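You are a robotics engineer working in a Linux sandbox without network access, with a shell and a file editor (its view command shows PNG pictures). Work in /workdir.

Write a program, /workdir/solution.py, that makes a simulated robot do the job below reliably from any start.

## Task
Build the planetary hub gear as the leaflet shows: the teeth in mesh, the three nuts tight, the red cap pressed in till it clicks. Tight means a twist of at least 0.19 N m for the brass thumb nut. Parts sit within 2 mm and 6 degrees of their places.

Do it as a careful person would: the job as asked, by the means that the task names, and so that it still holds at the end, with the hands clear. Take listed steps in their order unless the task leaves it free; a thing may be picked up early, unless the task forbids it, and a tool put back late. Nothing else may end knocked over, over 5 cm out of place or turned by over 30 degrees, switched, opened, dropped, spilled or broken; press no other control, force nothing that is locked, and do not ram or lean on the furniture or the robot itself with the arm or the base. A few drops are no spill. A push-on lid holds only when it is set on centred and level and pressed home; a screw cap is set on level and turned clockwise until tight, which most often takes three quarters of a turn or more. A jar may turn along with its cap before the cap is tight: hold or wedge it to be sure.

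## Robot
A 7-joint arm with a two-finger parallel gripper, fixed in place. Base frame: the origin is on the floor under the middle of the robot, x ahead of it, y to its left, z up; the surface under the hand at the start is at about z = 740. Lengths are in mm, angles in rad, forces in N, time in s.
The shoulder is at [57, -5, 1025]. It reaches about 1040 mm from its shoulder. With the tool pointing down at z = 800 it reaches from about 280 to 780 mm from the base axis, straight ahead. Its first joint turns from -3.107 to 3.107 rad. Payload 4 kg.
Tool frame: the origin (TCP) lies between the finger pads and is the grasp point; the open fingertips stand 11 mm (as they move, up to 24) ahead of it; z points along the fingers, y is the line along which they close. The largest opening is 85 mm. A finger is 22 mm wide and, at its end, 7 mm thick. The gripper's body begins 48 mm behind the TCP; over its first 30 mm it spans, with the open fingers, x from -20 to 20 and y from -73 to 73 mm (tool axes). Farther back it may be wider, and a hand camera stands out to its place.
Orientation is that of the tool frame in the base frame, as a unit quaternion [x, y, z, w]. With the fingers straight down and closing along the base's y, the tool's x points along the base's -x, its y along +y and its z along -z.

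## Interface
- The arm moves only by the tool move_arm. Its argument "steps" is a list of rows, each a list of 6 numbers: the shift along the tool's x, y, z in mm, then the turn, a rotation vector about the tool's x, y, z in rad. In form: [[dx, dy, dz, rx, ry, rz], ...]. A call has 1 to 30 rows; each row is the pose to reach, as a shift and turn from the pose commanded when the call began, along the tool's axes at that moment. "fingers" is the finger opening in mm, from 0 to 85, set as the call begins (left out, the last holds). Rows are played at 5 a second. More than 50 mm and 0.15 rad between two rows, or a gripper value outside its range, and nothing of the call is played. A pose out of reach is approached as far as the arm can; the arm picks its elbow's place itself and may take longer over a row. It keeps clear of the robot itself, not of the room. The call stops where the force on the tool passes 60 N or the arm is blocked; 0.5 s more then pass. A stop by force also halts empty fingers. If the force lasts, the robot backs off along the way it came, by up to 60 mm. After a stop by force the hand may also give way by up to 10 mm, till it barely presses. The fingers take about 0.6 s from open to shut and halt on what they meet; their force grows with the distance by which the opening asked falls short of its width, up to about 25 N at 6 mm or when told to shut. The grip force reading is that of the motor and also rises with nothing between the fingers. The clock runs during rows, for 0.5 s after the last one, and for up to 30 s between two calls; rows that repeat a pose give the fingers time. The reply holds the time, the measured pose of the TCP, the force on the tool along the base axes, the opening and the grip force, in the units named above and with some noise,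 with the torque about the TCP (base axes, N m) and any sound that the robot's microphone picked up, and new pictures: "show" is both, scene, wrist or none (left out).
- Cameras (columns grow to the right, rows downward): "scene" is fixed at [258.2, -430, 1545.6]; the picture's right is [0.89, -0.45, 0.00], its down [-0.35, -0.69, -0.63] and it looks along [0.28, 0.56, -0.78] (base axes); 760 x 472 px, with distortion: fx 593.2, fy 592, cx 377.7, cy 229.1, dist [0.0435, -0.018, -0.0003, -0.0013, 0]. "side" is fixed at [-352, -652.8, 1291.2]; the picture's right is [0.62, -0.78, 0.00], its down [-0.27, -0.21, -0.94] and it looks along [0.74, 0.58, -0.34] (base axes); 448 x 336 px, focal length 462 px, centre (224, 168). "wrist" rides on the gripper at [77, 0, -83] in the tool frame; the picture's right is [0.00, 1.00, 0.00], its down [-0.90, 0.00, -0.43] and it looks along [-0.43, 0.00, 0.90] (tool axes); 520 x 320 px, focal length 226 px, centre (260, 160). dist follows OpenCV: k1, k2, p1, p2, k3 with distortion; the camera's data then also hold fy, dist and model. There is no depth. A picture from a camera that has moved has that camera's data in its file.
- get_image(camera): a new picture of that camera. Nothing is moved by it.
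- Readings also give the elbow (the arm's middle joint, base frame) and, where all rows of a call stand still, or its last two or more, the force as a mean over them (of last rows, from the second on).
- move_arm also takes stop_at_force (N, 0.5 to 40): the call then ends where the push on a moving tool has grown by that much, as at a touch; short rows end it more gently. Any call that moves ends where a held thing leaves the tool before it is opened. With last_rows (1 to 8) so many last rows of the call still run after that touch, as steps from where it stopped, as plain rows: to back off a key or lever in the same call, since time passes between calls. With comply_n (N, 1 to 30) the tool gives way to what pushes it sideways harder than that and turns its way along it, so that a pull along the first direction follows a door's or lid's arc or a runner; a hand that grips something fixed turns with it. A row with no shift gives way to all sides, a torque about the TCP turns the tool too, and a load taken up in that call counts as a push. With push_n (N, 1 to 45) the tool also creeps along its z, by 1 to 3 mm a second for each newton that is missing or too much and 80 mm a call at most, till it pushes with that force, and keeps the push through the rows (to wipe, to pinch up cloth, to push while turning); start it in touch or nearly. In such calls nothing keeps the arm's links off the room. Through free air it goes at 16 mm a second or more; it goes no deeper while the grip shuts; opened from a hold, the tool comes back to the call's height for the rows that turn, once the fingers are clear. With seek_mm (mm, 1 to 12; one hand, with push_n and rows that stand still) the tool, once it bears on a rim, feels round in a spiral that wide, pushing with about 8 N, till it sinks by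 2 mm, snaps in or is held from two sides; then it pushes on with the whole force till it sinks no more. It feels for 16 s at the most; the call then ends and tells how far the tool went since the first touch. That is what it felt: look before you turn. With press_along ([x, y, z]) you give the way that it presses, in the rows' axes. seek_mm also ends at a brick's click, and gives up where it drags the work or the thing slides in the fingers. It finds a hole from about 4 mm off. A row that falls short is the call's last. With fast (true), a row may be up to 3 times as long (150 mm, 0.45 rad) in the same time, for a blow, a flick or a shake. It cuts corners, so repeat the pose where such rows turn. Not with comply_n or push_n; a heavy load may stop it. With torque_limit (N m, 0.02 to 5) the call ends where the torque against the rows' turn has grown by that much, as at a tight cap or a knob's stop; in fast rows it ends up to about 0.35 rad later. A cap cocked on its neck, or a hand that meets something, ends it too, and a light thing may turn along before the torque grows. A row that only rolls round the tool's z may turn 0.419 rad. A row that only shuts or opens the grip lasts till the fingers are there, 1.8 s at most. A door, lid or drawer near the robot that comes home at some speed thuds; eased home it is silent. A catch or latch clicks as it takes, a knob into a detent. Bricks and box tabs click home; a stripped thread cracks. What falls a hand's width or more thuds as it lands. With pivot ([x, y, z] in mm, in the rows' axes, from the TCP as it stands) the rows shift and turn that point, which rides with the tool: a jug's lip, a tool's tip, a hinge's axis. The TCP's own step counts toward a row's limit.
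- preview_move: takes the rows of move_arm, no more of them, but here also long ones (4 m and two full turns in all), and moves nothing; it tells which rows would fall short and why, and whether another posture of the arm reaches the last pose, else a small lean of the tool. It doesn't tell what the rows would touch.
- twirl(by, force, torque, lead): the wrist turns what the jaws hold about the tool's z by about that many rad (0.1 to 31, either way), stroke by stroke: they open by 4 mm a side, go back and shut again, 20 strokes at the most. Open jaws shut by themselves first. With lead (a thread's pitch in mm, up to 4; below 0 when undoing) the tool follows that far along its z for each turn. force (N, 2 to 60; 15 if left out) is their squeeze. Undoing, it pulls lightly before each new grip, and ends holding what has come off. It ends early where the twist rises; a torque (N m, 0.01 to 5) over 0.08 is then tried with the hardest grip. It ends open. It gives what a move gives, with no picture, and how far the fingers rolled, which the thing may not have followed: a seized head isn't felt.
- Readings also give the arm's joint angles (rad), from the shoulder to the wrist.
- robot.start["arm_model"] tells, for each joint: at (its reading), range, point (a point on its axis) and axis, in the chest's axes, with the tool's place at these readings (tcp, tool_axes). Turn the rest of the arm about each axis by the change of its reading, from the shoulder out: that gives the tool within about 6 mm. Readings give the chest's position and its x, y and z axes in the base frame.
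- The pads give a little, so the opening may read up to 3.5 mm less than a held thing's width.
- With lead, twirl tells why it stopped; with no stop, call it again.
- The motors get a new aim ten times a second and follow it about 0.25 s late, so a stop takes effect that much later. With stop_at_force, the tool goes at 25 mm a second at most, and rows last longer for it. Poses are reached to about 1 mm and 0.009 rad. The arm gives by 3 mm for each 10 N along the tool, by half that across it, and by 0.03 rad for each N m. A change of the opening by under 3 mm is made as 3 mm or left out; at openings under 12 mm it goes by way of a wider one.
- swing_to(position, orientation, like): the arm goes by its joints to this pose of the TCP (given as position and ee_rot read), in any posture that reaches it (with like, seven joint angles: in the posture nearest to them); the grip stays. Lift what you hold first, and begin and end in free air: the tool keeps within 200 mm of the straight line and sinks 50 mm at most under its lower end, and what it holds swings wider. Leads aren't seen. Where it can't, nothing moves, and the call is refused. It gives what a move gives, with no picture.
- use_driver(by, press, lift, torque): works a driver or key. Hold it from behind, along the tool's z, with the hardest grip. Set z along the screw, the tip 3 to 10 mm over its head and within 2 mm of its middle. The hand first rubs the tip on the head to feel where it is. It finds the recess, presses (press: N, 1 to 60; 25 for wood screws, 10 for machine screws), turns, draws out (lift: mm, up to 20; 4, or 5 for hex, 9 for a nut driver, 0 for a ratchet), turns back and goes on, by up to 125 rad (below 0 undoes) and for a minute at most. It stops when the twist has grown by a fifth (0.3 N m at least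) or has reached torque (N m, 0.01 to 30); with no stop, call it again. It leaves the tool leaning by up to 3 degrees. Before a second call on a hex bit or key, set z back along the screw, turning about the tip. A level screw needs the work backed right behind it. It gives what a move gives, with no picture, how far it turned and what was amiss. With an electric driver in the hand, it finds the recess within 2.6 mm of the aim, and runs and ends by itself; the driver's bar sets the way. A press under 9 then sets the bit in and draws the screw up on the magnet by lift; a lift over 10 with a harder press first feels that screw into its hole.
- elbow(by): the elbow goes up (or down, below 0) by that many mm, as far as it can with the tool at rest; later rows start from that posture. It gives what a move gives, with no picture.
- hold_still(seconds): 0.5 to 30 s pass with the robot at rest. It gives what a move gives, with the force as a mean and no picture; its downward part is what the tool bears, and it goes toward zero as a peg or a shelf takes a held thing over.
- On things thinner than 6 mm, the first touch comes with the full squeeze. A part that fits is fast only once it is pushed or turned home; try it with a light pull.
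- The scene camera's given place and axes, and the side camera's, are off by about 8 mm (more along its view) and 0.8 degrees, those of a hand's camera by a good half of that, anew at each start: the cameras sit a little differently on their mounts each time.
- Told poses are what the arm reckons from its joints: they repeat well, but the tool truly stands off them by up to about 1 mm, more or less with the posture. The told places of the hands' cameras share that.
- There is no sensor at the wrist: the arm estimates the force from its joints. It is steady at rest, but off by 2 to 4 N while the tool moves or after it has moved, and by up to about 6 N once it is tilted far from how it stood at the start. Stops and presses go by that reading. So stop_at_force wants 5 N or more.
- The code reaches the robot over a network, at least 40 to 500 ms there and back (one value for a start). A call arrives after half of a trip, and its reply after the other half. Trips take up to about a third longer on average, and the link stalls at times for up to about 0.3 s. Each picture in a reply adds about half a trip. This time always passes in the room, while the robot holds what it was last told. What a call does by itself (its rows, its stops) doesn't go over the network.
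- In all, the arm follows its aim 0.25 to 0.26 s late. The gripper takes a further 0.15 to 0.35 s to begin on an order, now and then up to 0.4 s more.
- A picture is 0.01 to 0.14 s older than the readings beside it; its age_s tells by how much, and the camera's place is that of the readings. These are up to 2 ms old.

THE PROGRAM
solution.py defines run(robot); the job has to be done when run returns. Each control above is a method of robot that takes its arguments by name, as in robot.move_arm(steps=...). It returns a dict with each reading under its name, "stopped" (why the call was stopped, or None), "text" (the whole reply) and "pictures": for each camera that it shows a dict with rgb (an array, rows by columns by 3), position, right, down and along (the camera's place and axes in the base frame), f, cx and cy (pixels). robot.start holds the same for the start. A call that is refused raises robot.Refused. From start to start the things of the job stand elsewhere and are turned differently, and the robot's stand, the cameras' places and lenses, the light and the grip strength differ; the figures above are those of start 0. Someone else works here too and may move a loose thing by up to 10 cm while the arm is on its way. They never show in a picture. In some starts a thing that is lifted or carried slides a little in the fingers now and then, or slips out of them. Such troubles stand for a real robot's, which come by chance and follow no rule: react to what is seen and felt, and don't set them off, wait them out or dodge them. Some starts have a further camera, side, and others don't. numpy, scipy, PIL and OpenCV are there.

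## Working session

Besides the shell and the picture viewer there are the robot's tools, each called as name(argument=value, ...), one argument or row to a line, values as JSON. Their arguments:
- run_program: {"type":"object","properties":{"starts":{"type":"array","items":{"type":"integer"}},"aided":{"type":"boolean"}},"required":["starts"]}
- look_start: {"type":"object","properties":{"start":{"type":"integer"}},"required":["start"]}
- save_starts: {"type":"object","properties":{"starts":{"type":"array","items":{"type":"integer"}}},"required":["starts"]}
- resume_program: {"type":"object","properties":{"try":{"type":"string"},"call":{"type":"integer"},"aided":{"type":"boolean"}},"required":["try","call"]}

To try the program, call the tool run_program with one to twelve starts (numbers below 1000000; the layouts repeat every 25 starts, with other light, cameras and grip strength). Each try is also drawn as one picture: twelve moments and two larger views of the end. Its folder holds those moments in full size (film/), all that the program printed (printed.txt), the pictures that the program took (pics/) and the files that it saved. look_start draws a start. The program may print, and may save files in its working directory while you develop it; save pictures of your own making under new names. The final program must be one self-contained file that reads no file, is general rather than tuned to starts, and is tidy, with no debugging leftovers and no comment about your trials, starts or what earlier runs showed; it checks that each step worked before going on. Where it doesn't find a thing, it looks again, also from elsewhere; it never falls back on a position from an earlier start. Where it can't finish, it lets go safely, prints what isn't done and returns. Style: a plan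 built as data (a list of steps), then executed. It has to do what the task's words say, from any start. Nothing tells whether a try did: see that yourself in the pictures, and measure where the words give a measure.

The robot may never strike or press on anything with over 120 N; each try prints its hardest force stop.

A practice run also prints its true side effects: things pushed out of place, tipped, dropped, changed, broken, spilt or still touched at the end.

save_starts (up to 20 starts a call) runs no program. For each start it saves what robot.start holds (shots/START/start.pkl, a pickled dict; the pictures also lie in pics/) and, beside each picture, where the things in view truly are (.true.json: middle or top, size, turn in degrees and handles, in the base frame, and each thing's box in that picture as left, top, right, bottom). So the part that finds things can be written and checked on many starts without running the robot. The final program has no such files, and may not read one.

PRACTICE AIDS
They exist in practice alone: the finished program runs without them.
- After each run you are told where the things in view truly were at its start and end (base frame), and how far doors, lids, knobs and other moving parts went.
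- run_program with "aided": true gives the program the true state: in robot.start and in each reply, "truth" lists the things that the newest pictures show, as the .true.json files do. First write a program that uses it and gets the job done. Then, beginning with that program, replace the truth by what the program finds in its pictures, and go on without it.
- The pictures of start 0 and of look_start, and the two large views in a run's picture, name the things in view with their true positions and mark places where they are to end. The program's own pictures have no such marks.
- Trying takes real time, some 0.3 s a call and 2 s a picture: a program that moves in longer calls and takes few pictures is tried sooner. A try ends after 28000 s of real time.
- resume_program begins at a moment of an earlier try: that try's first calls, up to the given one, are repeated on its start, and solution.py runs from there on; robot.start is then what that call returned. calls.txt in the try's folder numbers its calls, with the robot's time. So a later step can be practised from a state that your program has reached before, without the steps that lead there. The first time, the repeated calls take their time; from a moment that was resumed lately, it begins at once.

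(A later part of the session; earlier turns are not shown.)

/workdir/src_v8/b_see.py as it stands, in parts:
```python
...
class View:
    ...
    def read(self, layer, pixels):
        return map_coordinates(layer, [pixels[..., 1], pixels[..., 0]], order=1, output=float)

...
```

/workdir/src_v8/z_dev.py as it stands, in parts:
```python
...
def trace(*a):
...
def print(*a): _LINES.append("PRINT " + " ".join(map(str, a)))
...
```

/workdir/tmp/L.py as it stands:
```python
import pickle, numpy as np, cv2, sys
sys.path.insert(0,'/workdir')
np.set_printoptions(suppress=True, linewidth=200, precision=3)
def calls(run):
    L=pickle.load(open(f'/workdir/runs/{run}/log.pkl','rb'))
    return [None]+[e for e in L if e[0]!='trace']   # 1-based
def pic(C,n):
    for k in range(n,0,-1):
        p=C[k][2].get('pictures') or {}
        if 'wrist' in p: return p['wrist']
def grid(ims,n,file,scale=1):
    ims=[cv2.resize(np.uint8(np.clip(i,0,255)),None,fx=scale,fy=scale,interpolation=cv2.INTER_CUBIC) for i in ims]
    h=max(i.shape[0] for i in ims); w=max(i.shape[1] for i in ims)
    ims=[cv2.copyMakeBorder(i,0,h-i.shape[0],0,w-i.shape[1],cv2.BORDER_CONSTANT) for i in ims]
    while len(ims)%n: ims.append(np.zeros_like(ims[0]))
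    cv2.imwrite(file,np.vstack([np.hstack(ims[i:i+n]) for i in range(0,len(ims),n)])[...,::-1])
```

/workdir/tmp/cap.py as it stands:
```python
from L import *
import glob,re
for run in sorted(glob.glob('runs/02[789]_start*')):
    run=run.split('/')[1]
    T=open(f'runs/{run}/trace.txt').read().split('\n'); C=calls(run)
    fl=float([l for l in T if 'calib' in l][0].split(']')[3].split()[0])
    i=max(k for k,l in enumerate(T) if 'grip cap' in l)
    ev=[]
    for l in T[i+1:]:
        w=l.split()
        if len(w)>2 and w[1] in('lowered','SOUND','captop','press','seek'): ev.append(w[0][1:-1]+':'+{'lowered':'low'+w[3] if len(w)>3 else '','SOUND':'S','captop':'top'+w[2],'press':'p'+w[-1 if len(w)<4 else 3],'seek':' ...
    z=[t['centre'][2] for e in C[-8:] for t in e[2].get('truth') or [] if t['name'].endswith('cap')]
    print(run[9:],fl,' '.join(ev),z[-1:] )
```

run_program(
  starts=[166,167,168,169,175,176,177,178,179,180],
  aided=true,
)

```text
start 166: the program ran to its end; ended at 1322 s after 571 calls; force stops 0; side effects: none; picture: runs/030_start166/film.png
truly, at the start (base frame, mm): planet carrier middle [543.0, 114.0, 768.0], turned -162.0 degrees; black ring gear middle [444.0, 450.0, 749.0], turned 9.0 degrees; planet pin middle [628.0, 370.0, 766.0], turned -106.0 degrees; planet gear middle [720.0, 37.0, 752.0], turned -16.0 degrees; planet pin middle [616.0, 327.0, 766.0], turned -106.0 degrees; planet gear middle [489.0, -154.0, 752.0], turned 65.0 degrees; planet pin middle [604.0, 285.0, 766.0], turned -106.0 degrees; planet gear middle [642.0, -190.0, 752.0], turned -2.0 degrees; bronze thrust washer middle [575.0, -14.0, 756.0], turned -90.0 degrees; bronze thrust washer middle [575.0, -60.0, 756.0], turned -90.0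 degrees; bronze thrust washer middle [575.0, -106.0, 756.0], turned -90.0 degrees; bronze thrust washer middle [575.0, -152.0, 756.0], turned -90.0 degrees; sun gear middle [875.0, -200.0, 752.0], turned -97.0 degrees; blue carrier cover middle [774.0, 433.0, 749.0], turned -15.0 degrees; brass thumb nut middle [790.0, 18.0, 751.0], turned -104.0 degrees; brass thumb nut middle [780.0, -233.0, 751.0], turned -22.0 degrees
truly, at the end (base frame, mm): planet carrier middle [543.0, 115.0, 768.0], turned -162.0 degrees; black ring gear middle [543.0, 114.0, 761.0], turned -36.0 degrees; planet pin middle [553.0, 82.0, 765.0], turned -128.0 degrees; planet gear middle [553.0, 82.0, 769.0], turned -8.0 degrees; planet pin middle [510.0, 122.0, 765.0], turned -126.0 degrees; planet gear middle [566.0, 140.0, 769.0], turned 89.0 degrees; planet pin middle [566.0, 140.0, 765.0], turned -123.0 degrees; planet gear middle [510.0, 122.0, 769.0], turned 16.0 degrees; bronze thrust washer middle [510.0, 122.0, 756.0], turned -34.0 degrees; bronze thrust washer middle [543.0, 115.0, 756.0], turned -79.0 degrees; bronze thrust washer middle [553.0, 83.0, 756.0], turned -80.0 degrees; sun gear middle [543.0, 115.0, 769.0], turned -63.0 degrees; blue carrier cover middle [543.0, 115.0, 791.0], turned -42.0 degrees; brass thumb nut middle [531.0, 150.0, 799.0], turned -116.0 degrees; brass thumb nut middle [579.0, 107.0, 799.0], turned -20.0 degrees; brass thumb nut middle [518.0, 87.0, 799.0], turned 71.0 degrees
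['[550] STEP press the cap in t 1283.2 cpu 14.7'] 2 troubles PRINT The hub gear is built.

start 167: the program ran to its end; ended at 1355 s after 549 calls; force stops 0; side effects: none; picture: runs/030_start167/film.png
truly, at the start (base frame, mm): planet carrier middle [605.0, 170.0, 768.0], turned -84.0 degrees; black ring gear middle [718.0, 380.0, 749.0], turned -95.0 degrees; planet pin middle [578.0, 386.0, 766.0], turned -115.0 degrees; planet gear middle [725.0, 268.0, 752.0], turned -90.0 degrees; planet pin middle [559.0, 346.0, 766.0], turned -115.0 degrees; planet gear middle [428.0, 132.0, 752.0], turned -85.0 degrees; planet pin middle [541.0, 306.0, 766.0], turned -115.0 degrees; planet gear middle [604.0, -151.0, 752.0], turned 169.0 degrees; bronze thrust washer middle [480.0, -11.0, 756.0], turned -71.0 degrees; bronze thrust washer middle [495.0, -54.0, 756.0], turned -71.0 degrees; bronze thrust washer middle [510.0, -98.0, 756.0], turned -71.0 degrees; bronze thrust washer middle [524.0, -142.0, 756.0], turned -71.0 degrees; sun gear middle [736.0, 95.0, 752.0], turned -145.0 degrees; blue carrier cover middle [661.0, 550.0, 749.0], turned 16.0 degrees; brass thumb nut middle [699.0, -53.0, 751.0], turned 49.0 degrees; brass thumb nut middle [746.0, -198.0, 751.0], turned -171.0 degrees
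truly, at the end (base frame, mm): planet carrier middle [604.0, 171.0, 768.0], turned -85.0 degrees; black ring gear middle [604.0, 171.0, 761.0], turned -107.0 degrees; planet pin middle [590.0, 141.0, 765.0], turned -141.0 degrees; planet gear middle [585.0, 199.0, 769.0], turned -107.0 degrees; planet pin middle [585.0, 199.0, 765.0], turned -127.0 degrees; planet gear middle [590.0, 141.0, 769.0], turned -82.0 degrees; planet pin middle [638.0, 174.0, 765.0], turned -136.0 degrees; planet gear middle [638.0, 174.0, 769.0], turned -154.0 degrees; bronze thrust washer middle [585.0, 199.0, 756.0], turned -72.0 degrees; bronze thrust washer middle [638.0, 174.0, 756.0], turned -60.0 degrees; bronze thrust washer middle [590.0, 140.0, 756.0], turned -93.0 degrees; bronze thrust washer middle [604.0, 171.0, 756.0], turned -60.0 degrees; sun gear middle [604.0, 171.0, 769.0], turned -156.0 degrees; blue carrier cover middle [604.0, 172.0, 791.0], turned 36.0 degrees; brass thumb nut middle [568.0, 168.0, 799.0], turned 45.0 degrees; brass thumb nut middle [626.0, 141.0, 799.0], turned -166.0 degrees
['[528] STEP press the cap in t 1318.1 cpu 13.0'] 1 troubles PRINT The hub gear is built.

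start 168: the program ran to its end; ended at 1289 s after 513 calls; force stops 0; side effects: none; picture: runs/030_start168/film.png
truly, at the start (base frame, mm): planet carrier middle [690.0, 292.0, 768.0], turned 98.0 degrees; black ring gear middle [657.0, 450.0, 749.0], turned -90.0 degrees; planet pin middle [484.0, 428.0, 766.0], turned -109.0 degrees; planet gear middle [535.0, -158.0, 752.0], turned 60.0 degrees; planet pin middle [469.0, 386.0, 766.0], turned -109.0 degrees; planet gear middle [605.0, 170.0, 752.0], turned 91.0 degrees; planet pin middle [455.0, 345.0, 766.0], turned -109.0 degrees; planet gear middle [727.0, -113.0, 752.0], turned -140.0 degrees; bronze thrust washer middle [525.0, 218.0, 756.0], turned -86.0 degrees; bronze thrust washer middle [528.0, 172.0, 756.0], turned -86.0 degrees; bronze thrust washer middle [531.0, 126.0, 756.0], turned -86.0 degrees; bronze thrust washer middle [534.0, 80.0, 756.0], turned -86.0 degrees; sun gear middle [382.0, 137.0, 752.0], turned 166.0 degrees; blue carrier cover middle [799.0, 584.0, 749.0], turned 98.0 degrees; brass thumb nut middle [457.0, -21.0, 751.0], turned -18.0 degrees; brass thumb nut middle [606.0, -20.0, 751.0], turned -175.0 degrees
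truly, at the end (base frame, mm): planet carrier middle [665.0, 281.0, 768.0], turned 101.0 degrees; black ring gear middle [665.0, 281.0, 761.0], turned -10.0 degrees; planet pin middle [687.0, 255.0, 765.0], turned -134.0 degrees; planet gear middle [632.0, 275.0, 769.0], turned 97.0 degrees; planet pin middle [632.0, 275.0, 765.0], turned -135.0 degrees; planet gear middle [687.0, 255.0, 769.0], turned 98.0 degrees; planet pin middle [676.0, 313.0, 765.0], turned -129.0 degrees; planet gear middle [676.0, 313.0, 769.0], turned -119.0 degrees; bronze thrust washer middle [676.0, 313.0, 756.0], turned -87.0 degrees; bronze thrust washer middle [687.0, 255.0, 756.0], turned -64.0 degrees; bronze thrust washer middle [664.0, 281.0, 756.0], turned -53.0 degrees; bronze thrust washer middle [631.0, 275.0, 756.0], turned -53.0 degrees; sun gear middle [664.0, 281.0, 769.0], turned -173.0 degrees; blue carrier cover middle [665.0, 281.0, 791.0], turned 100.0 degrees; brass thumb nut middle [652.0, 246.0, 799.0], turned -22.0 degrees; brass thumb nut middle [701.0, 288.0, 799.0], turned -179.0 degrees
['[491] STEP press the cap in t 1246.4 cpu 12.3'] 0 troubles PRINT The hub gear is built.

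start 169: the program ran to its end; ended at 1208 s after 533 calls; force stops 0; side effects: none; picture: runs/030_start169/film.png
truly, at the start (base frame, mm): planet carrier middle [697.0, 155.0, 768.0], turned 77.0 degrees; black ring gear middle [715.0, 358.0, 749.0], turned -29.0 degrees; planet pin middle [550.0, 277.0, 766.0], turned -100.0 degrees; planet gear middle [431.0, -107.0, 752.0], turned 98.0 degrees; planet pin middle [542.0, 234.0, 766.0], turned -100.0 degrees; planet gear middle [534.0, 70.0, 752.0], turned 79.0 degrees; planet pin middle [535.0, 191.0, 766.0], turned -100.0 degrees; planet gear middle [409.0, 19.0, 752.0], turned -126.0 degrees; bronze thrust washer middle [507.0, -47.0, 756.0], turned -88.0 degrees; bronze thrust washer middle [508.0, -93.0, 756.0], turned -88.0 degrees; bronze thrust washer middle [509.0, -139.0, 756.0], turned -88.0 degrees; bronze thrust washer middle [511.0, -185.0, 756.0], turned -88.0 degrees; sun gear middle [681.0, 30.0, 752.0], turned 179.0 degrees; blue carrier cover middle [523.0, 440.0, 749.0], turned 173.0 degrees; brass thumb nut middle [763.0, -234.0, 751.0], turned -90.0 degrees; brass thumb nut middle [590.0, -154.0, 751.0], turned -137.0 degrees
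truly, at the end (base frame, mm): planet carrier middle [697.0, 155.0, 768.0], turned 77.0 degrees; black ring gear middle [698.0, 154.0, 761.0], turned -24.0 degrees; planet pin middle [707.0, 122.0, 765.0], turned -114.0 degrees; planet gear middle [707.0, 122.0, 769.0], turned 124.0 degrees; planet pin middle [665.0, 162.0, 765.0], turned -137.0 degrees; planet gear middle [665.0, 162.0, 769.0], turned 77.0 degrees; planet pin middle [720.0, 179.0, 765.0], turned -110.0 degrees; planet gear middle [721.0, 179.0, 769.0], turned -116.0 degrees; bronze thrust washer middle [664.0, 163.0, 756.0], turned -30.0 degrees; bronze thrust washer middle [720.0, 179.0, 756.0], turned -112.0 degrees; bronze thrust washer middle [707.0, 122.0, 756.0], turned -77.0 degrees; bronze thrust washer middle [697.0, 154.0, 756.0], turned -77.0 degrees; sun gear middle [698.0, 155.0, 769.0], turned -170.0 degrees; blue carrier cover middle [698.0, 154.0, 791.0], turned -163.0 degrees; brass thumb nut middle [733.0, 146.0, 799.0], turned -88.0 degrees; brass thumb nut middle [672.0, 128.0, 799.0], turned -136.0 degrees
['[512] STEP press the cap in t 1173.6 cpu 13.3'] 1 troubles PRINT The hub gear is built.

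start 175: the program ran to its end; ended at 1246 s after 512 calls; force stops 0; side effects: none; picture: runs/030_start175/film.png
truly, at the start (base frame, mm): planet carrier middle [511.0, 132.0, 768.0], turned -166.0 degrees; black ring gear middle [698.0, 246.0, 749.0], turned 121.0 degrees; planet pin middle [528.0, 345.0, 766.0], turned -94.0 degrees; planet gear middle [641.0, -91.0, 752.0], turned 18.0 degrees; planet pin middle [526.0, 301.0, 766.0], turned -94.0 degrees; planet gear middle [396.0, -101.0, 752.0], turned 76.0 degrees; planet pin middle [523.0, 258.0, 766.0], turned -94.0 degrees; planet gear middle [749.0, 79.0, 752.0], turned -56.0 degrees; bronze thrust washer middle [552.0, -5.0, 756.0], turned -97.0 degrees; bronze thrust washer middle [547.0, -51.0, 756.0], turned -97.0 degrees; bronze thrust washer middle [541.0, -96.0, 756.0], turned -97.0 degrees; bronze thrust washer middle [535.0, -142.0, 756.0], turned -97.0 degrees; sun gear middle [460.0, -47.0, 752.0], turned -65.0 degrees; blue carrier cover middle [538.0, 534.0, 749.0], turned 93.0 degrees; brass thumb nut middle [366.0, 42.0, 751.0], turned -156.0 degrees; brass thumb nut middle [611.0, -243.0, 751.0], turned -176.0 degrees
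truly, at the end (base frame, mm): planet carrier middle [509.0, 134.0, 768.0], turned -166.0 degrees; black ring gear middle [509.0, 133.0, 761.0], turned 109.0 degrees; planet pin middle [517.0, 101.0, 765.0], turned -118.0 degrees; planet gear middle [534.0, 157.0, 769.0], turned 46.0 degrees; planet pin middle [477.0, 143.0, 765.0], turned -105.0 degrees; planet gear middle [477.0, 143.0, 769.0], turned 121.0 degrees; planet pin middle [534.0, 157.0, 765.0], turned -101.0 degrees; planet gear middle [517.0, 100.0, 769.0], turned 168.0 degrees; sun gear middle [509.0, 134.0, 769.0], turned -52.0 degrees; blue carrier cover middle [510.0, 134.0, 791.0], turned 73.0 degrees; brass thumb nut middle [500.0, 170.0, 799.0], turned -171.0 degrees; brass thumb nut middle [482.0, 108.0, 799.0], turned -165.0 degrees; brass thumb nut middle [545.0, 123.0, 799.0], turned 4.0 degrees; red hub cap middle [510.0, 134.0, 803.0], turned -65.0 degrees; pin block middle [525.0, 301.0, 749.0], turned -94.0 degrees; washer board middle [544.0, -73.0, 747.0], turned -97.0 degrees
['[491] STEP press the cap in t 1203.6 cpu 12.2'] 0 troubles PRINT The hub gear is built.

start 176: the program ran to its end; ended at 1484 s after 559 calls; force stops 0; side effects: none; picture: runs/030_start176/film.png
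truly, at the start (base frame, mm): planet carrier middle [658.0, 232.0, 768.0], turned 34.0 degrees; black ring gear middle [721.0, 420.0, 749.0], turned -90.0 degrees; planet pin middle [545.0, 467.0, 766.0], turned -76.0 degrees; planet gear middle [656.0, -33.0, 752.0], turned 15.0 degrees; planet pin middle [556.0, 424.0, 766.0], turned -76.0 degrees; planet gear middle [592.0, 45.0, 752.0], turned -96.0 degrees; planet pin middle [567.0, 382.0, 766.0], turned -76.0 degrees; planet gear middle [758.0, -23.0, 752.0], turned 170.0 degrees; bronze thrust washer middle [525.0, 86.0, 756.0], turned -90.0 degrees; bronze thrust washer middle [525.0, 40.0, 756.0], turned -90.0 degrees; bronze thrust washer middle [525.0, -6.0, 756.0], turned -90.0 degrees; bronze thrust washer middle [525.0, -52.0, 756.0], turned -90.0 degrees; sun gear middle [688.0, 58.0, 752.0], turned 153.0 degrees; blue carrier cover middle [544.0, 623.0, 749.0], turned -58.0 degrees; brass thumb nut middle [488.0, 218.0, 751.0], turned 48.0 degrees; brass thumb nut middle [421.0, 136.0, 751.0], turned -109.0 degrees
truly, at the end (base frame, mm): planet carrier middle [658.0, 232.0, 768.0], turned 34.0 degrees; black ring gear middle [657.0, 232.0, 761.0], turned -148.0 degrees; planet gear middle [639.0, 260.0, 769.0], turned 49.0 degrees; planet gear middle [643.0, 201.0, 769.0], turned -73.0 degrees; planet gear middle [691.0, 234.0, 769.0], turned -144.0 degrees; sun gear middle [658.0, 231.0, 769.0], turned 159.0 degrees; blue carrier cover middle [659.0, 232.0, 791.0], turned -86.0 degrees; brass thumb nut middle [674.0, 265.0, 799.0], turned 15.0 degrees; brass thumb nut middle [621.0, 229.0, 799.0], turned -139.0 degrees; brass thumb nut middle [679.0, 201.0, 799.0], turned 116.0 degrees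; red hub cap middle [659.0, 232.0, 803.0], turned -179.0 degrees; washer board middle [525.0, 17.0, 747.0], turned -90.0 degrees; pin block middle [556.0, 424.0, 749.0], turned -75.0 degrees; hub gear leaflet middle [921.0, 220.0, 873.0], turned -90.0 degrees
['[526] STEP press the cap in t 1414.1 cpu 13.9'] 3 troubles PRINT The hub gear is built.

start 177: the program ran to its end; ended at 1304 s after 557 calls; force stops 0; side effects: none; picture: runs/030_start177/film.png
truly, at the start (base frame, mm): planet carrier middle [454.0, 164.0, 768.0], turned 16.0 degrees; black ring gear middle [740.0, 342.0, 749.0], turned 128.0 degrees; planet pin middle [556.0, 394.0, 766.0], turned -119.0 degrees; planet gear middle [761.0, -45.0, 752.0], turned -129.0 degrees; planet pin middle [534.0, 355.0, 766.0], turned -119.0 degrees; planet gear middle [646.0, 78.0, 752.0], turned -174.0 degrees; planet pin middle [513.0, 317.0, 766.0], turned -119.0 degrees; planet gear middle [678.0, -159.0, 752.0], turned -177.0 degrees; bronze thrust washer middle [609.0, 9.0, 756.0], turned -100.0 degrees; bronze thrust washer middle [601.0, -36.0, 756.0], turned -100.0 degrees; bronze thrust washer middle [592.0, -82.0, 756.0], turned -100.0 degrees; bronze thrust washer middle [584.0, -127.0, 756.0], turned -100.0 degrees; sun gear middle [723.0, 159.0, 752.0], turned -146.0 degrees; blue carrier cover middle [693.0, 539.0, 749.0], turned 86.0 degrees; brass thumb nut middle [521.0, -76.0, 751.0], turned 81.0 degrees; brass thumb nut middle [514.0, -139.0, 751.0], turned -96.0 degrees
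truly, at the end (base frame, mm): planet carrier middle [454.0, 164.0, 768.0], turned 15.0 degrees; black ring gear middle [454.0, 165.0, 761.0], turned 89.0 degrees; planet pin middle [487.0, 156.0, 765.0], turned -135.0 degrees; planet gear middle [445.0, 197.0, 769.0], turned -120.0 degrees; planet pin middle [430.0, 140.0, 765.0], turned -133.0 degrees; planet gear middle [430.0, 141.0, 769.0], turned -166.0 degrees; planet pin middle [445.0, 197.0, 765.0], turned -131.0 degrees; planet gear middle [487.0, 156.0, 769.0], turned -144.0 degrees; sun gear middle [454.0, 165.0, 769.0], turned -155.0 degrees; blue carrier cover middle [454.0, 165.0, 791.0], turned 15.0 degrees; brass thumb nut middle [418.0, 174.0, 799.0], turned 89.0 degrees; brass thumb nut middle [464.0, 129.0, 799.0], turned -86.0 degrees; brass thumb nut middle [480.0, 191.0, 799.0], turned -166.0 degrees; red hub cap middle [454.0, 165.0, 803.0], turned -44.0 degrees; pin block middle [534.0, 355.0, 749.0], turned -119.0 degrees; washer board middle [596.0, -59.0, 747.0], turned -100.0 degrees
['[526] STEP press the cap in t 1242.8 cpu 15.0'] 2 troubles PRINT The hub gear is built.

start 178: the program ran to its end; ended at 1266 s after 515 calls; force stops 0; side effects: none; picture: runs/030_start178/film.png
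truly, at the start (base frame, mm): planet carrier middle [662.0, 237.0, 768.0], turned 99.0 degrees; black ring gear middle [653.0, 412.0, 749.0], turned -78.0 degrees; planet pin middle [487.0, 359.0, 766.0], turned -76.0 degrees; planet gear middle [774.0, 81.0, 752.0], turned -102.0 degrees; planet pin middle [498.0, 316.0, 766.0], turned -76.0 degrees; planet gear middle [681.0, 69.0, 752.0], turned -48.0 degrees; planet pin middle [509.0, 274.0, 766.0], turned -76.0 degrees; planet gear middle [705.0, -201.0, 752.0], turned -101.0 degrees; bronze thrust washer middle [492.0, 121.0, 756.0], turned -100.0 degrees; bronze thrust washer middle [485.0, 75.0, 756.0], turned -100.0 degrees; bronze thrust washer middle [477.0, 30.0, 756.0], turned -100.0 degrees; bronze thrust washer middle [470.0, -15.0, 756.0], turned -100.0 degrees; sun gear middle [688.0, -112.0, 752.0], turned 1.0 degrees; blue carrier cover middle [458.0, 621.0, 749.0], turned -132.0 degrees; brass thumb nut middle [635.0, -19.0, 751.0], turned 128.0 degrees; brass thumb nut middle [500.0, 209.0, 751.0], turned -125.0 degrees
truly, at the end (base frame, mm): planet carrier middle [662.0, 237.0, 768.0], turned 98.0 degrees; black ring gear middle [663.0, 237.0, 761.0], turned -36.0 degrees; planet gear middle [629.0, 232.0, 769.0], turned -91.0 degrees; planet gear middle [675.0, 268.0, 769.0], turned -20.0 degrees; planet pin middle [683.0, 211.0, 765.0], turned -85.0 degrees; planet gear middle [683.0, 210.0, 769.0], turned -67.0 degrees; bronze thrust washer middle [662.0, 237.0, 756.0], turned -66.0 degrees; bronze thrust washer middle [675.0, 268.0, 756.0], turned -89.0 degrees; bronze thrust washer middle [683.0, 210.0, 756.0], turned -77.0 degrees; bronze thrust washer middle [629.0, 232.0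, 756.0], turned -54.0 degrees; sun gear middle [662.0, 237.0, 769.0], turned 29.0 degrees; blue carrier cover middle [662.0, 237.0, 791.0], turned -143.0 degrees; brass thumb nut middle [649.0, 203.0, 799.0], turned 117.0 degrees; brass thumb nut middle [699.0, 243.0, 799.0], turned -160.0 degrees; brass thumb nut middle [639.0, 266.0, 799.0], turned -107.0 degrees; red hub cap middle [662.0, 237.0, 803.0], turned -11.0 degrees
['[494] STEP press the cap in t 1225.7 cpu 11.8'] 0 troubles PRINT The hub gear is built.

start 179: the program ran to its end; ended at 1252 s after 529 calls; force stops 0; side effects: none; picture: runs/030_start179/film.png
truly, at the start (base frame, mm): planet carrier middle [602.0, 274.0, 768.0], turned -88.0 degrees; black ring gear middle [645.0, 515.0, 749.0], turned 91.0 degrees; planet pin middle [489.0, 507.0, 766.0], turned -61.0 degrees; planet gear middle [334.0, 81.0, 752.0], turned -107.0 degrees; planet pin middle [511.0, 468.0, 766.0], turned -61.0 degrees; planet gear middle [631.0, 401.0, 752.0], turned -179.0 degrees; planet pin middle [532.0, 430.0, 766.0], turned -61.0 degrees; planet gear middle [755.0, 0.0, 752.0], turned 126.0 degrees; bronze thrust washer middle [520.0, 156.0, 756.0], turned -84.0 degrees; bronze thrust washer middle [525.0, 110.0, 756.0], turned -84.0 degrees; bronze thrust washer middle [529.0, 65.0, 756.0], turned -84.0 degrees; bronze thrust washer middle [533.0, 19.0, 756.0], turned -84.0 degrees; sun gear middle [607.0, 13.0, 752.0], turned 59.0 degrees; blue carrier cover middle [703.0, 678.0, 749.0], turned -160.0 degrees; brass thumb nut middle [715.0, -71.0, 751.0], turned -41.0 degrees; brass thumb nut middle [452.0, 23.0, 751.0], turned -10.0 degrees
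truly, at the end (base frame, mm): planet carrier middle [603.0, 275.0, 768.0], turned -88.0 degrees; black ring gear middle [603.0, 275.0, 761.0], turned 24.0 degrees; planet pin middle [637.0, 275.0, 765.0], turned -87.0 degrees; planet gear middle [585.0, 304.0, 769.0], turned 29.0 degrees; planet pin middle [585.0, 304.0, 765.0], turned -78.0 degrees; planet gear middle [586.0, 245.0, 769.0], turned 172.0 degrees; planet pin middle [587.0, 245.0, 765.0], turned -80.0 degrees; planet gear middle [636.0, 275.0, 769.0], turned -67.0 degrees; bronze thrust washer middle [636.0, 275.0, 756.0], turned -62.0 degrees; bronze thrust washer middle [603.0, 274.0, 756.0], turned -62.0 degrees; bronze thrust washer middle [587.0, 245.0, 756.0], turned -96.0 degrees; bronze thrust washer middle [585.0, 303.0, 756.0], turned -62.0 degrees; sun gear middle [603.0, 274.0, 769.0], turned 86.0 degrees; blue carrier cover middle [603.0, 275.0, 791.0], turned 151.0 degrees; brass thumb nut middle [620.0, 307.0, 799.0], turned 96.0 degrees; brass thumb nut middle [622.0, 243.0, 799.0], turned -18.0 degrees
['[508] STEP press the cap in t 1213.7 cpu 12.0'] 0 troubles PRINT The hub gear is built.

start 180: the program ran to its end; ended at 1106 s after 500 calls; force stops 0; side effects: none; picture: runs/030_start180/film.png
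truly, at the start (base frame, mm): planet carrier middle [609.0, 121.0, 768.0], turned 83.0 degrees; black ring gear middle [647.0, 284.0, 749.0], turned -90.0 degrees; planet pin middle [425.0, 270.0, 766.0], turned -56.0 degrees; planet gear middle [643.0, -66.0, 752.0], turned -157.0 degrees; planet pin middle [450.0, 233.0, 766.0], turned -56.0 degrees; planet gear middle [463.0, 68.0, 752.0], turned 84.0 degrees; planet pin middle [474.0, 197.0, 766.0], turned -56.0 degrees; planet gear middle [391.0, -215.0, 752.0], turned -2.0 degrees; bronze thrust washer middle [469.0, -10.0, 756.0], turned -95.0 degrees; bronze thrust washer middle [465.0, -56.0, 756.0], turned -95.0 degrees; bronze thrust washer middle [461.0, -102.0, 756.0], turned -95.0 degrees; bronze thrust washer middle [457.0, -148.0, 756.0], turned -95.0 degrees; sun gear middle [821.0, -143.0, 752.0], turned 110.0 degrees; blue carrier cover middle [755.0, 435.0, 749.0], turned -42.0 degrees; brass thumb nut middle [619.0, -125.0, 751.0], turned -159.0 degrees; brass thumb nut middle [736.0, -170.0, 751.0], turned -74.0 degrees
truly, at the end (base frame, mm): planet carrier middle [608.0, 121.0, 768.0], turned 83.0 degrees; black ring gear middle [608.0, 121.0, 761.0], turned -93.0 degrees; planet pin middle [629.0, 148.0, 765.0], turned -82.0 degrees; planet gear middle [575.0, 125.0, 769.0], turned -152.0 degrees; planet pin middle [575.0, 125.0, 765.0], turned -76.0 degrees; planet gear middle [622.0, 90.0, 769.0], turned 89.0 degrees; planet pin middle [621.0, 90.0, 765.0], turned -69.0 degrees; planet gear middle [629.0, 148.0, 769.0], turned 40.0 degrees; bronze thrust washer middle [621.0, 90.0, 756.0], turned -83.0 degrees; bronze thrust washer middle [629.0, 148.0, 756.0], turned -107.0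 degrees; bronze thrust washer middle [575.0, 126.0, 756.0], turned -73.0 degrees; bronze thrust washer middle [608.0, 121.0, 756.0], turned -73.0 degrees; sun gear middle [608.0, 121.0, 769.0], turned 129.0 degrees; blue carrier cover middle [608.0, 121.0, 791.0], turned -37.0 degrees; brass thumb nut middle [594.0, 155.0, 799.0], turned -157.0 degrees; brass thumb nut middle [586.0, 92.0, 799.0], turned -77.0 degrees
['[479] STEP press the cap in t 1070.6 cpu 11.0'] 0 troubles PRINT The hub gear is built.
```

```bash
cd /workdir; sed -i 's/02\[789\]_start/030_start/' tmp/cap.py; PYTHONPATH=$PYTHONPATH:tmp python3 tmp/cap.py; grep "TROUBLE" runs/030*/trace.txt | sed 's/runs.030_//; s/trace.txt//' | cut -c1-110; python3 - <<'E'
import glob,re
s=[];t=[]
for f in sorted(glob.glob('/workdir/runs/0[23]*_start*/trace.txt')):
    if f.split('/')[3][:3]<'027': continue
    L=open(f).read().split('\n'); last=None; ns=None
    for l in L:
        if 'nutslack' in l: ns=float(l.split()[-1])
        if ' stroke ' in l: last=l
        if ' STEP ' in l and last: s.append(ns); t.append((float(last.split()[6]),float(last.split()[3]),last.split()[2],float(last.split()[5]))); last=None
import numpy as np
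print(len(s),np.percentile(s,[0,5,50,95,100])); print(np.percentile([x[0] for x in t],[0,5,25,50,95,100]), sum(x[2]=='True' for x in t))
E
```

```text
166 739.6 561:low-1.62 565:S 565:p72.2 []
167 739.9 539:low-1.2 543:S 543:p72.0 []
168 739.9 503:low-0.01 507:S 507:p71.8 []
169 739.8 523:low-2.13 527:S 527:p72.0 []
175 739.7 502:low-1.4 506:S 506:p71.9 []
176 740.0 549:low-0.6 553:S 553:p72.0 []
177 739.8 547:low-0.9 551:S 551:p72.1 []
178 740.3 505:low-0.34 509:S 509:p72.2 []
179 739.7 519:low-1.7 523:S 523:p71.9 []
180 739.8 490:low0.07 494:S 494:p71.8 []
start166/:[45] TROUBLE the fingers missed the ring
start166/:[224] TROUBLE a move ended early (stopped in row 5: the held thing left the tool; the commanded pose
start167/:[72] TROUBLE the ring does not sit in its place
start169/:[45] TROUBLE the fingers missed the ring
start176/:[58] TROUBLE a move ended early (stopped in row 1: the held thing left the tool; the commanded pose 
start176/:[74] TROUBLE a move ended early (stopped in row 4: the held thing left the tool; the commanded pose 
start176/:[524] TROUBLE a move ended early (stopped in row 11: the held thing left the tool; the commanded pos
start177/:[216] TROUBLE a move ended early (stopped in row 8: the held thing left the tool; the commanded pose
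start177/:[309] TROUBLE a move ended early (stopped in row 15: the held thing left the tool; the commanded pos
138 [-0.1  0.1  0.3  0.6  0.7]
[-0.31   -0.1015  0.0225  0.14    0.383   0.51  ] 43
```

```bash
cd /workdir && ./mk.sh final && python3 tmp/unused.py; grep -n "trace\|_keep" solution.py; wc -l solution.py; cat mk.sh
```

```text
1912 solution.py
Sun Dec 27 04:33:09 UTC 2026
def run
1912 solution.py
#!/bin/bash
cd /workdir; cat src/a_head.py src/b_see.py src/b_outline.py src/c_arm.py src/d_parts.py src/e_scene.py src/f_hand.py src/g_job.py > solution.py
if [ "$1" = final ]; then sed -i '/^ *trace(/d' solution.py; else cat src/z_dev.py "$@" >> solution.py; fi
python3 -c "import ast;ast.parse(open('/workdir/solution.py').read())"; wc -l solution.py; date
```

```bash
cd /workdir && grep -n -i -E "truth|trial|start [0-9]|earlier run|practice|aided|debug|open\(|pickle|imwrite|\.save\(" solution.py; sed -n 1,80p solution.py
```

```text
"""Builds the planetary hub gear with the wrist camera as the only eye.

Lengths are in mm and angles in rad. Heights of parts are counted from the bench top.
"""
from dataclasses import dataclass, field, replace
from itertools import product
from typing import Callable

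import cv2
import numpy as np
from scipy.linalg import null_space
from scipy.ndimage import distance_transform_edt, gaussian_filter1d, map_coordinates
from scipy.optimize import least_squares
from scipy.spatial.transform import Rotation

THIRD = 2 * np.pi / 3
UP = np.array([0.0, 0.0, 1.0])

# The carrier.
DECK_Z, DECK_R = 12.2, 63.9
FLOOR_Z = 15.0
HOLE_CIRCLE, HOLE_R = 33.75, 5.05
STUD_CIRCLE, STUD_Z, STUD_R = 37.0, 56.0, 2.05
PILLAR_Z, PILLAR_R = 43.0, 6.5
POST_Z, POST_R = 39.0, 3.65

# The pin block and the washer rack.
BLOCK_LENGTH, BLOCK_WIDTH, BLOCK_HEIGHT, PIN_PITCH = 130.0, 40.0, 18.0, 44.0
RACK_WIDTH, RACK_HEIGHT, WASHER_PITCH = 56.0, 10.0, 46.0


class Trouble(Exception):
    """A step did not work."""


def wrap(angle, period=2 * np.pi):
    return (angle + period / 2) % period - period / 2


def polar(radius, angle):
    return radius * np.array([np.cos(angle), np.sin(angle)])


def norm(vector, axis=-1):
    return np.linalg.norm(vector, axis=axis)


def circle(centre, radius, z, count=48):
    angles = np.arange(count) * 2 * np.pi / count
    return np.c_[np.asarray(centre)[:2] + polar(radius, angles).T, np.full(count, z)]


def spokes(axis, count):
    """Unit vectors round an axis."""
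    return circle((0, 0), 1.0, 0.0, count)[:, :2] @ null_space([axis]).T


# ---------------------------------------------------------------- seeing

class View:
    """A wrist picture with its camera. `mount` corrects the told place and axes of the camera."""

    def __init__(self, picture, mount):
        self.focal = picture["f"]
        self.centre = np.array([picture["cx"], picture["cy"]]) - 0.5
        rgb = picture["rgb"]
        if picture.get("dist") is not None:
            lens = np.array([[self.focal, 0, self.centre[0]], [0, self.focal, self.centre[1]], [0, 0, 1]])
            rgb = cv2.undistort(rgb, lens, np.array(picture["dist"], float))
        self.rgb = rgb.astype(np.float32)
        self.layers = {}
        self.open = np.ones(rgb.shape[:2], np.uint8)
        axes = np.array([picture["right"], picture["down"], picture["along"]]).T
        self.told_axes = Rotation.from_matrix(axes).as_matrix()
        self.told_place = np.array(picture["position"], float)
        self.remount(mount)

    def remount(self, mount):
        self.place = self.told_place + self.told_axes @ mount[:3]
        self.axes = self.told_axes @ Rotation.from_rotvec(mount[3:6]).as_matrix()
```

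```bash
cd /workdir && tail -n 150 solution.py
```

```text
        if len(widest) < 5:
            raise Trouble("there is no room to turn the nut")
        return widest[0], widest[-1]

    def start_nut(self, index):
        """Sets a nut on its stud and turns it until a light pull no longer lifts it."""
        arm = self.arm
        self.pick("nut")
        low, high = self.stroke_range(self.seat("nut", index))
        yaw = np.clip(bearing(self.seat("nut", index)), min(low + 2.5, high), high)
        self.look_at_build(self.seat("nut", index), yaw)
        self.lower_in(self.seat("nut", index), yaw, STUD_Z, STUD_Z - 2.5, 1.7)
        for _ in range(3):
            arm.send([arm.pose.shifted(-1.3 * UP)])
            arm.roll(low - arm.pose.yaw)
            resting = arm.place[2]
            caught = arm.feel(resting + 5, 6.0, 1.0)
            self.check_hold()
            if caught:
                self.count_as_built(self.let_go(STUD_Z - 2, 7), index)
                return
            arm.roll(high - low)
            arm.feel(resting - 4, 6.0, 1.0)
        raise Trouble("the nut does not take on its thread")

    def nut_slack(self, index):
        """How far a nut stands above the height at which it bears on the cover."""
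        xy, top = self.seat("nut", index), NUT.seat + NUT.height
        slack = self.touch(xy, self.work_yaw(xy, top, 8), top, 8, 10) - top
        if slack < -2:
            raise Trouble("the nut is not on its stud")
        return slack

    def turn_nut(self, index, angle, opening, step):
        """Turns the fingers clockwise on a nut, stroke by stroke, by an angle or until it twice holds against them."""
        arm, xy, wide = self.arm, self.seat("nut", index), NUT.width + 7
        low, high = self.stroke_range(xy)
        first = np.clip(bearing(xy) + angle / 2, min(low + angle, high), high)
        self.travel(Pose(np.r_[xy, self.floor + NUT_TIPS + tip_length(NUT.width) + 16], first), fingers=wide)
        if arm.feel(arm.pose.place[2] - 16, 9.0, 4.0) and arm.pose.tips(wide) > self.floor + NUT_TIPS + 3:
            raise Trouble("the fingers do not get round the nut")
        stops = 0
        while angle > 0.2 and stops < 2:
            stopped = arm.roll(-min(angle, first - low), step, 3, fingers=opening, torque_limit=NUT_TWIST)
            angle, stops = angle - max(first - arm.pose.yaw, 0.1), (stops + 1) * stopped
            arm.roll(first - arm.pose.yaw if angle > 0.2 and stops < 2 else 0.0, wait=3, fingers=wide)

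    def tighten_nut(self, index):
        """Runs a nut down until a further turn brings it no lower, and ends with a slow stroke in the hardest grip."""
        self.look_at_build(self.seat("nut", index), self.work_yaw(self.seat("nut", index), NUT_TIPS), 25)
        slack = self.nut_slack(index)
        for _ in range(4):
            self.turn_nut(index, 2 * np.pi * max(slack / NUT_LEAD, 1.0), NUT.width - 3.5, 0.41)
            before, slack = slack, self.nut_slack(index)
            if slack < 1.5 and before - slack < 0.5 * NUT_LEAD:
                self.turn_nut(index, 1.2, 0.0, 0.045)
                self.tight.append(index)
                return
        raise Trouble("the nut does not come down on the cover")

    def fit_cap(self, _):
        """Lets the cap drop into the boss from just above its catch, then presses it home in one firm push."""
        arm, top, cap = self.arm, CAP.seat + CAP.height, self.left_near("cap", 0)
        if not cap or not self.seen_in_place("cap", 0):
            self.pick("cap")
            yaw = self.work_yaw(self.seat("cap"), CAP.seat, 3.5)
            self.look_at_build(self.seat("cap"), yaw)
            arm.sounds = []
            self.lower_in(self.seat("cap"), yaw, 62, CAP.seat + 3.5, 0.5)
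            cap = self.let_go(CAP.seat, 3.5)
        self.travel(Pose(np.r_[self.seat("cap"), self.floor + top + tip_length(0) + 7], arm.pose.yaw), fingers=0)
        for force in (16, 28, 40):
            arm.feel(self.floor + top + tip_length(0) - 5 - GIVE * force, force, 1.0)
            if any("snap" in sound or "click" in sound for sound in arm.sounds):
                self.confirm(cap, 0)
                return
        raise Trouble("the cap does not click home")

    # ------------------------------------------------------------ before and after

    def recover(self):
        """Gets back to a state from which a step can begin."""
        self.lift(20)
        self.empty_hand()
        if self.carrier_lost:
            self.find_carrier_again()

    def withdraw(self):
        """Lets go of everything and takes the hand clear."""
        arm = self.arm
        for attempt in range(4):
            try:
                if attempt == 2 and self.held:
                    arm.feel(self.hold_pose(np.zeros(2), 0.0, 0.0).place[2], step=4.0)
                    self.let_go(0.0)
                self.lift(20)
                self.empty_hand()
                arm.stay(fingers=max(arm.gap, 20))
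                arm.go(arm.pose.at_height(max(arm.place[2], self.cruise_height() + 20)).drawn_back())
                arm.go(arm.pose.shifted(60 * UP).drawn_back(480))
                return
            except (Trouble, arm.robot.Refused) as trouble:
                print(f"Withdrawing: {trouble}")


@dataclass
class Step:
    text: str
    part: str
    index: int
    action: Callable


PLAN = [
    Step("find the carrier", "carrier", 0, Job.place_carrier),
    Step("lay the ring gear on the carrier", "ring", 0, Job.fit_ring),
    *[Step(f"stand pin {k + 1} in its hole", "pin", k, Job.fit_pin) for k in range(3)],
    *[Step(f"slip washer {k + 1} on", "washer", k, Job.fit_washer) for k in range(4)],
    *[Step(f"mesh planet {k + 1} with the ring", "planet", k, Job.fit_planet) for k in range(3)],
    Step("mesh the sun with the planets", "sun", 0, Job.fit_sun),
    Step("put the cover on", "cover", 0, Job.fit_cover),
    *[step for k in range(3) for step in (Step(f"start nut {k + 1} on its stud", "nut", k, Job.start_nut),
                                          Step(f"tighten nut {k + 1}", "nut", k, Job.tighten_nut))],
    Step("press the cap in", "cap", 0, Job.fit_cap),
]
ATTEMPTS = 16


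def perform(job, step):
    """Tries a step until its checks pass; says whether they did."""
    for attempt in range(ATTEMPTS):
        try:
            if attempt:
                job.recover()
            if not job.fell_home(step.part, step.index):
                step.action(job, step.index)
            return True
        except (Trouble, job.arm.robot.Refused) as trouble:
            print(f"While trying to {step.text}: {trouble}")
    return False


def run(robot):
    job, steps_left = Job(robot), list(PLAN)
    try:
        while steps_left and perform(job, steps_left[0]):
            steps_left.pop(0)
    finally:
        job.withdraw()
        print("Not done: " + "; ".join(step.text for step in steps_left) if steps_left else "The hub gear is built.")
```

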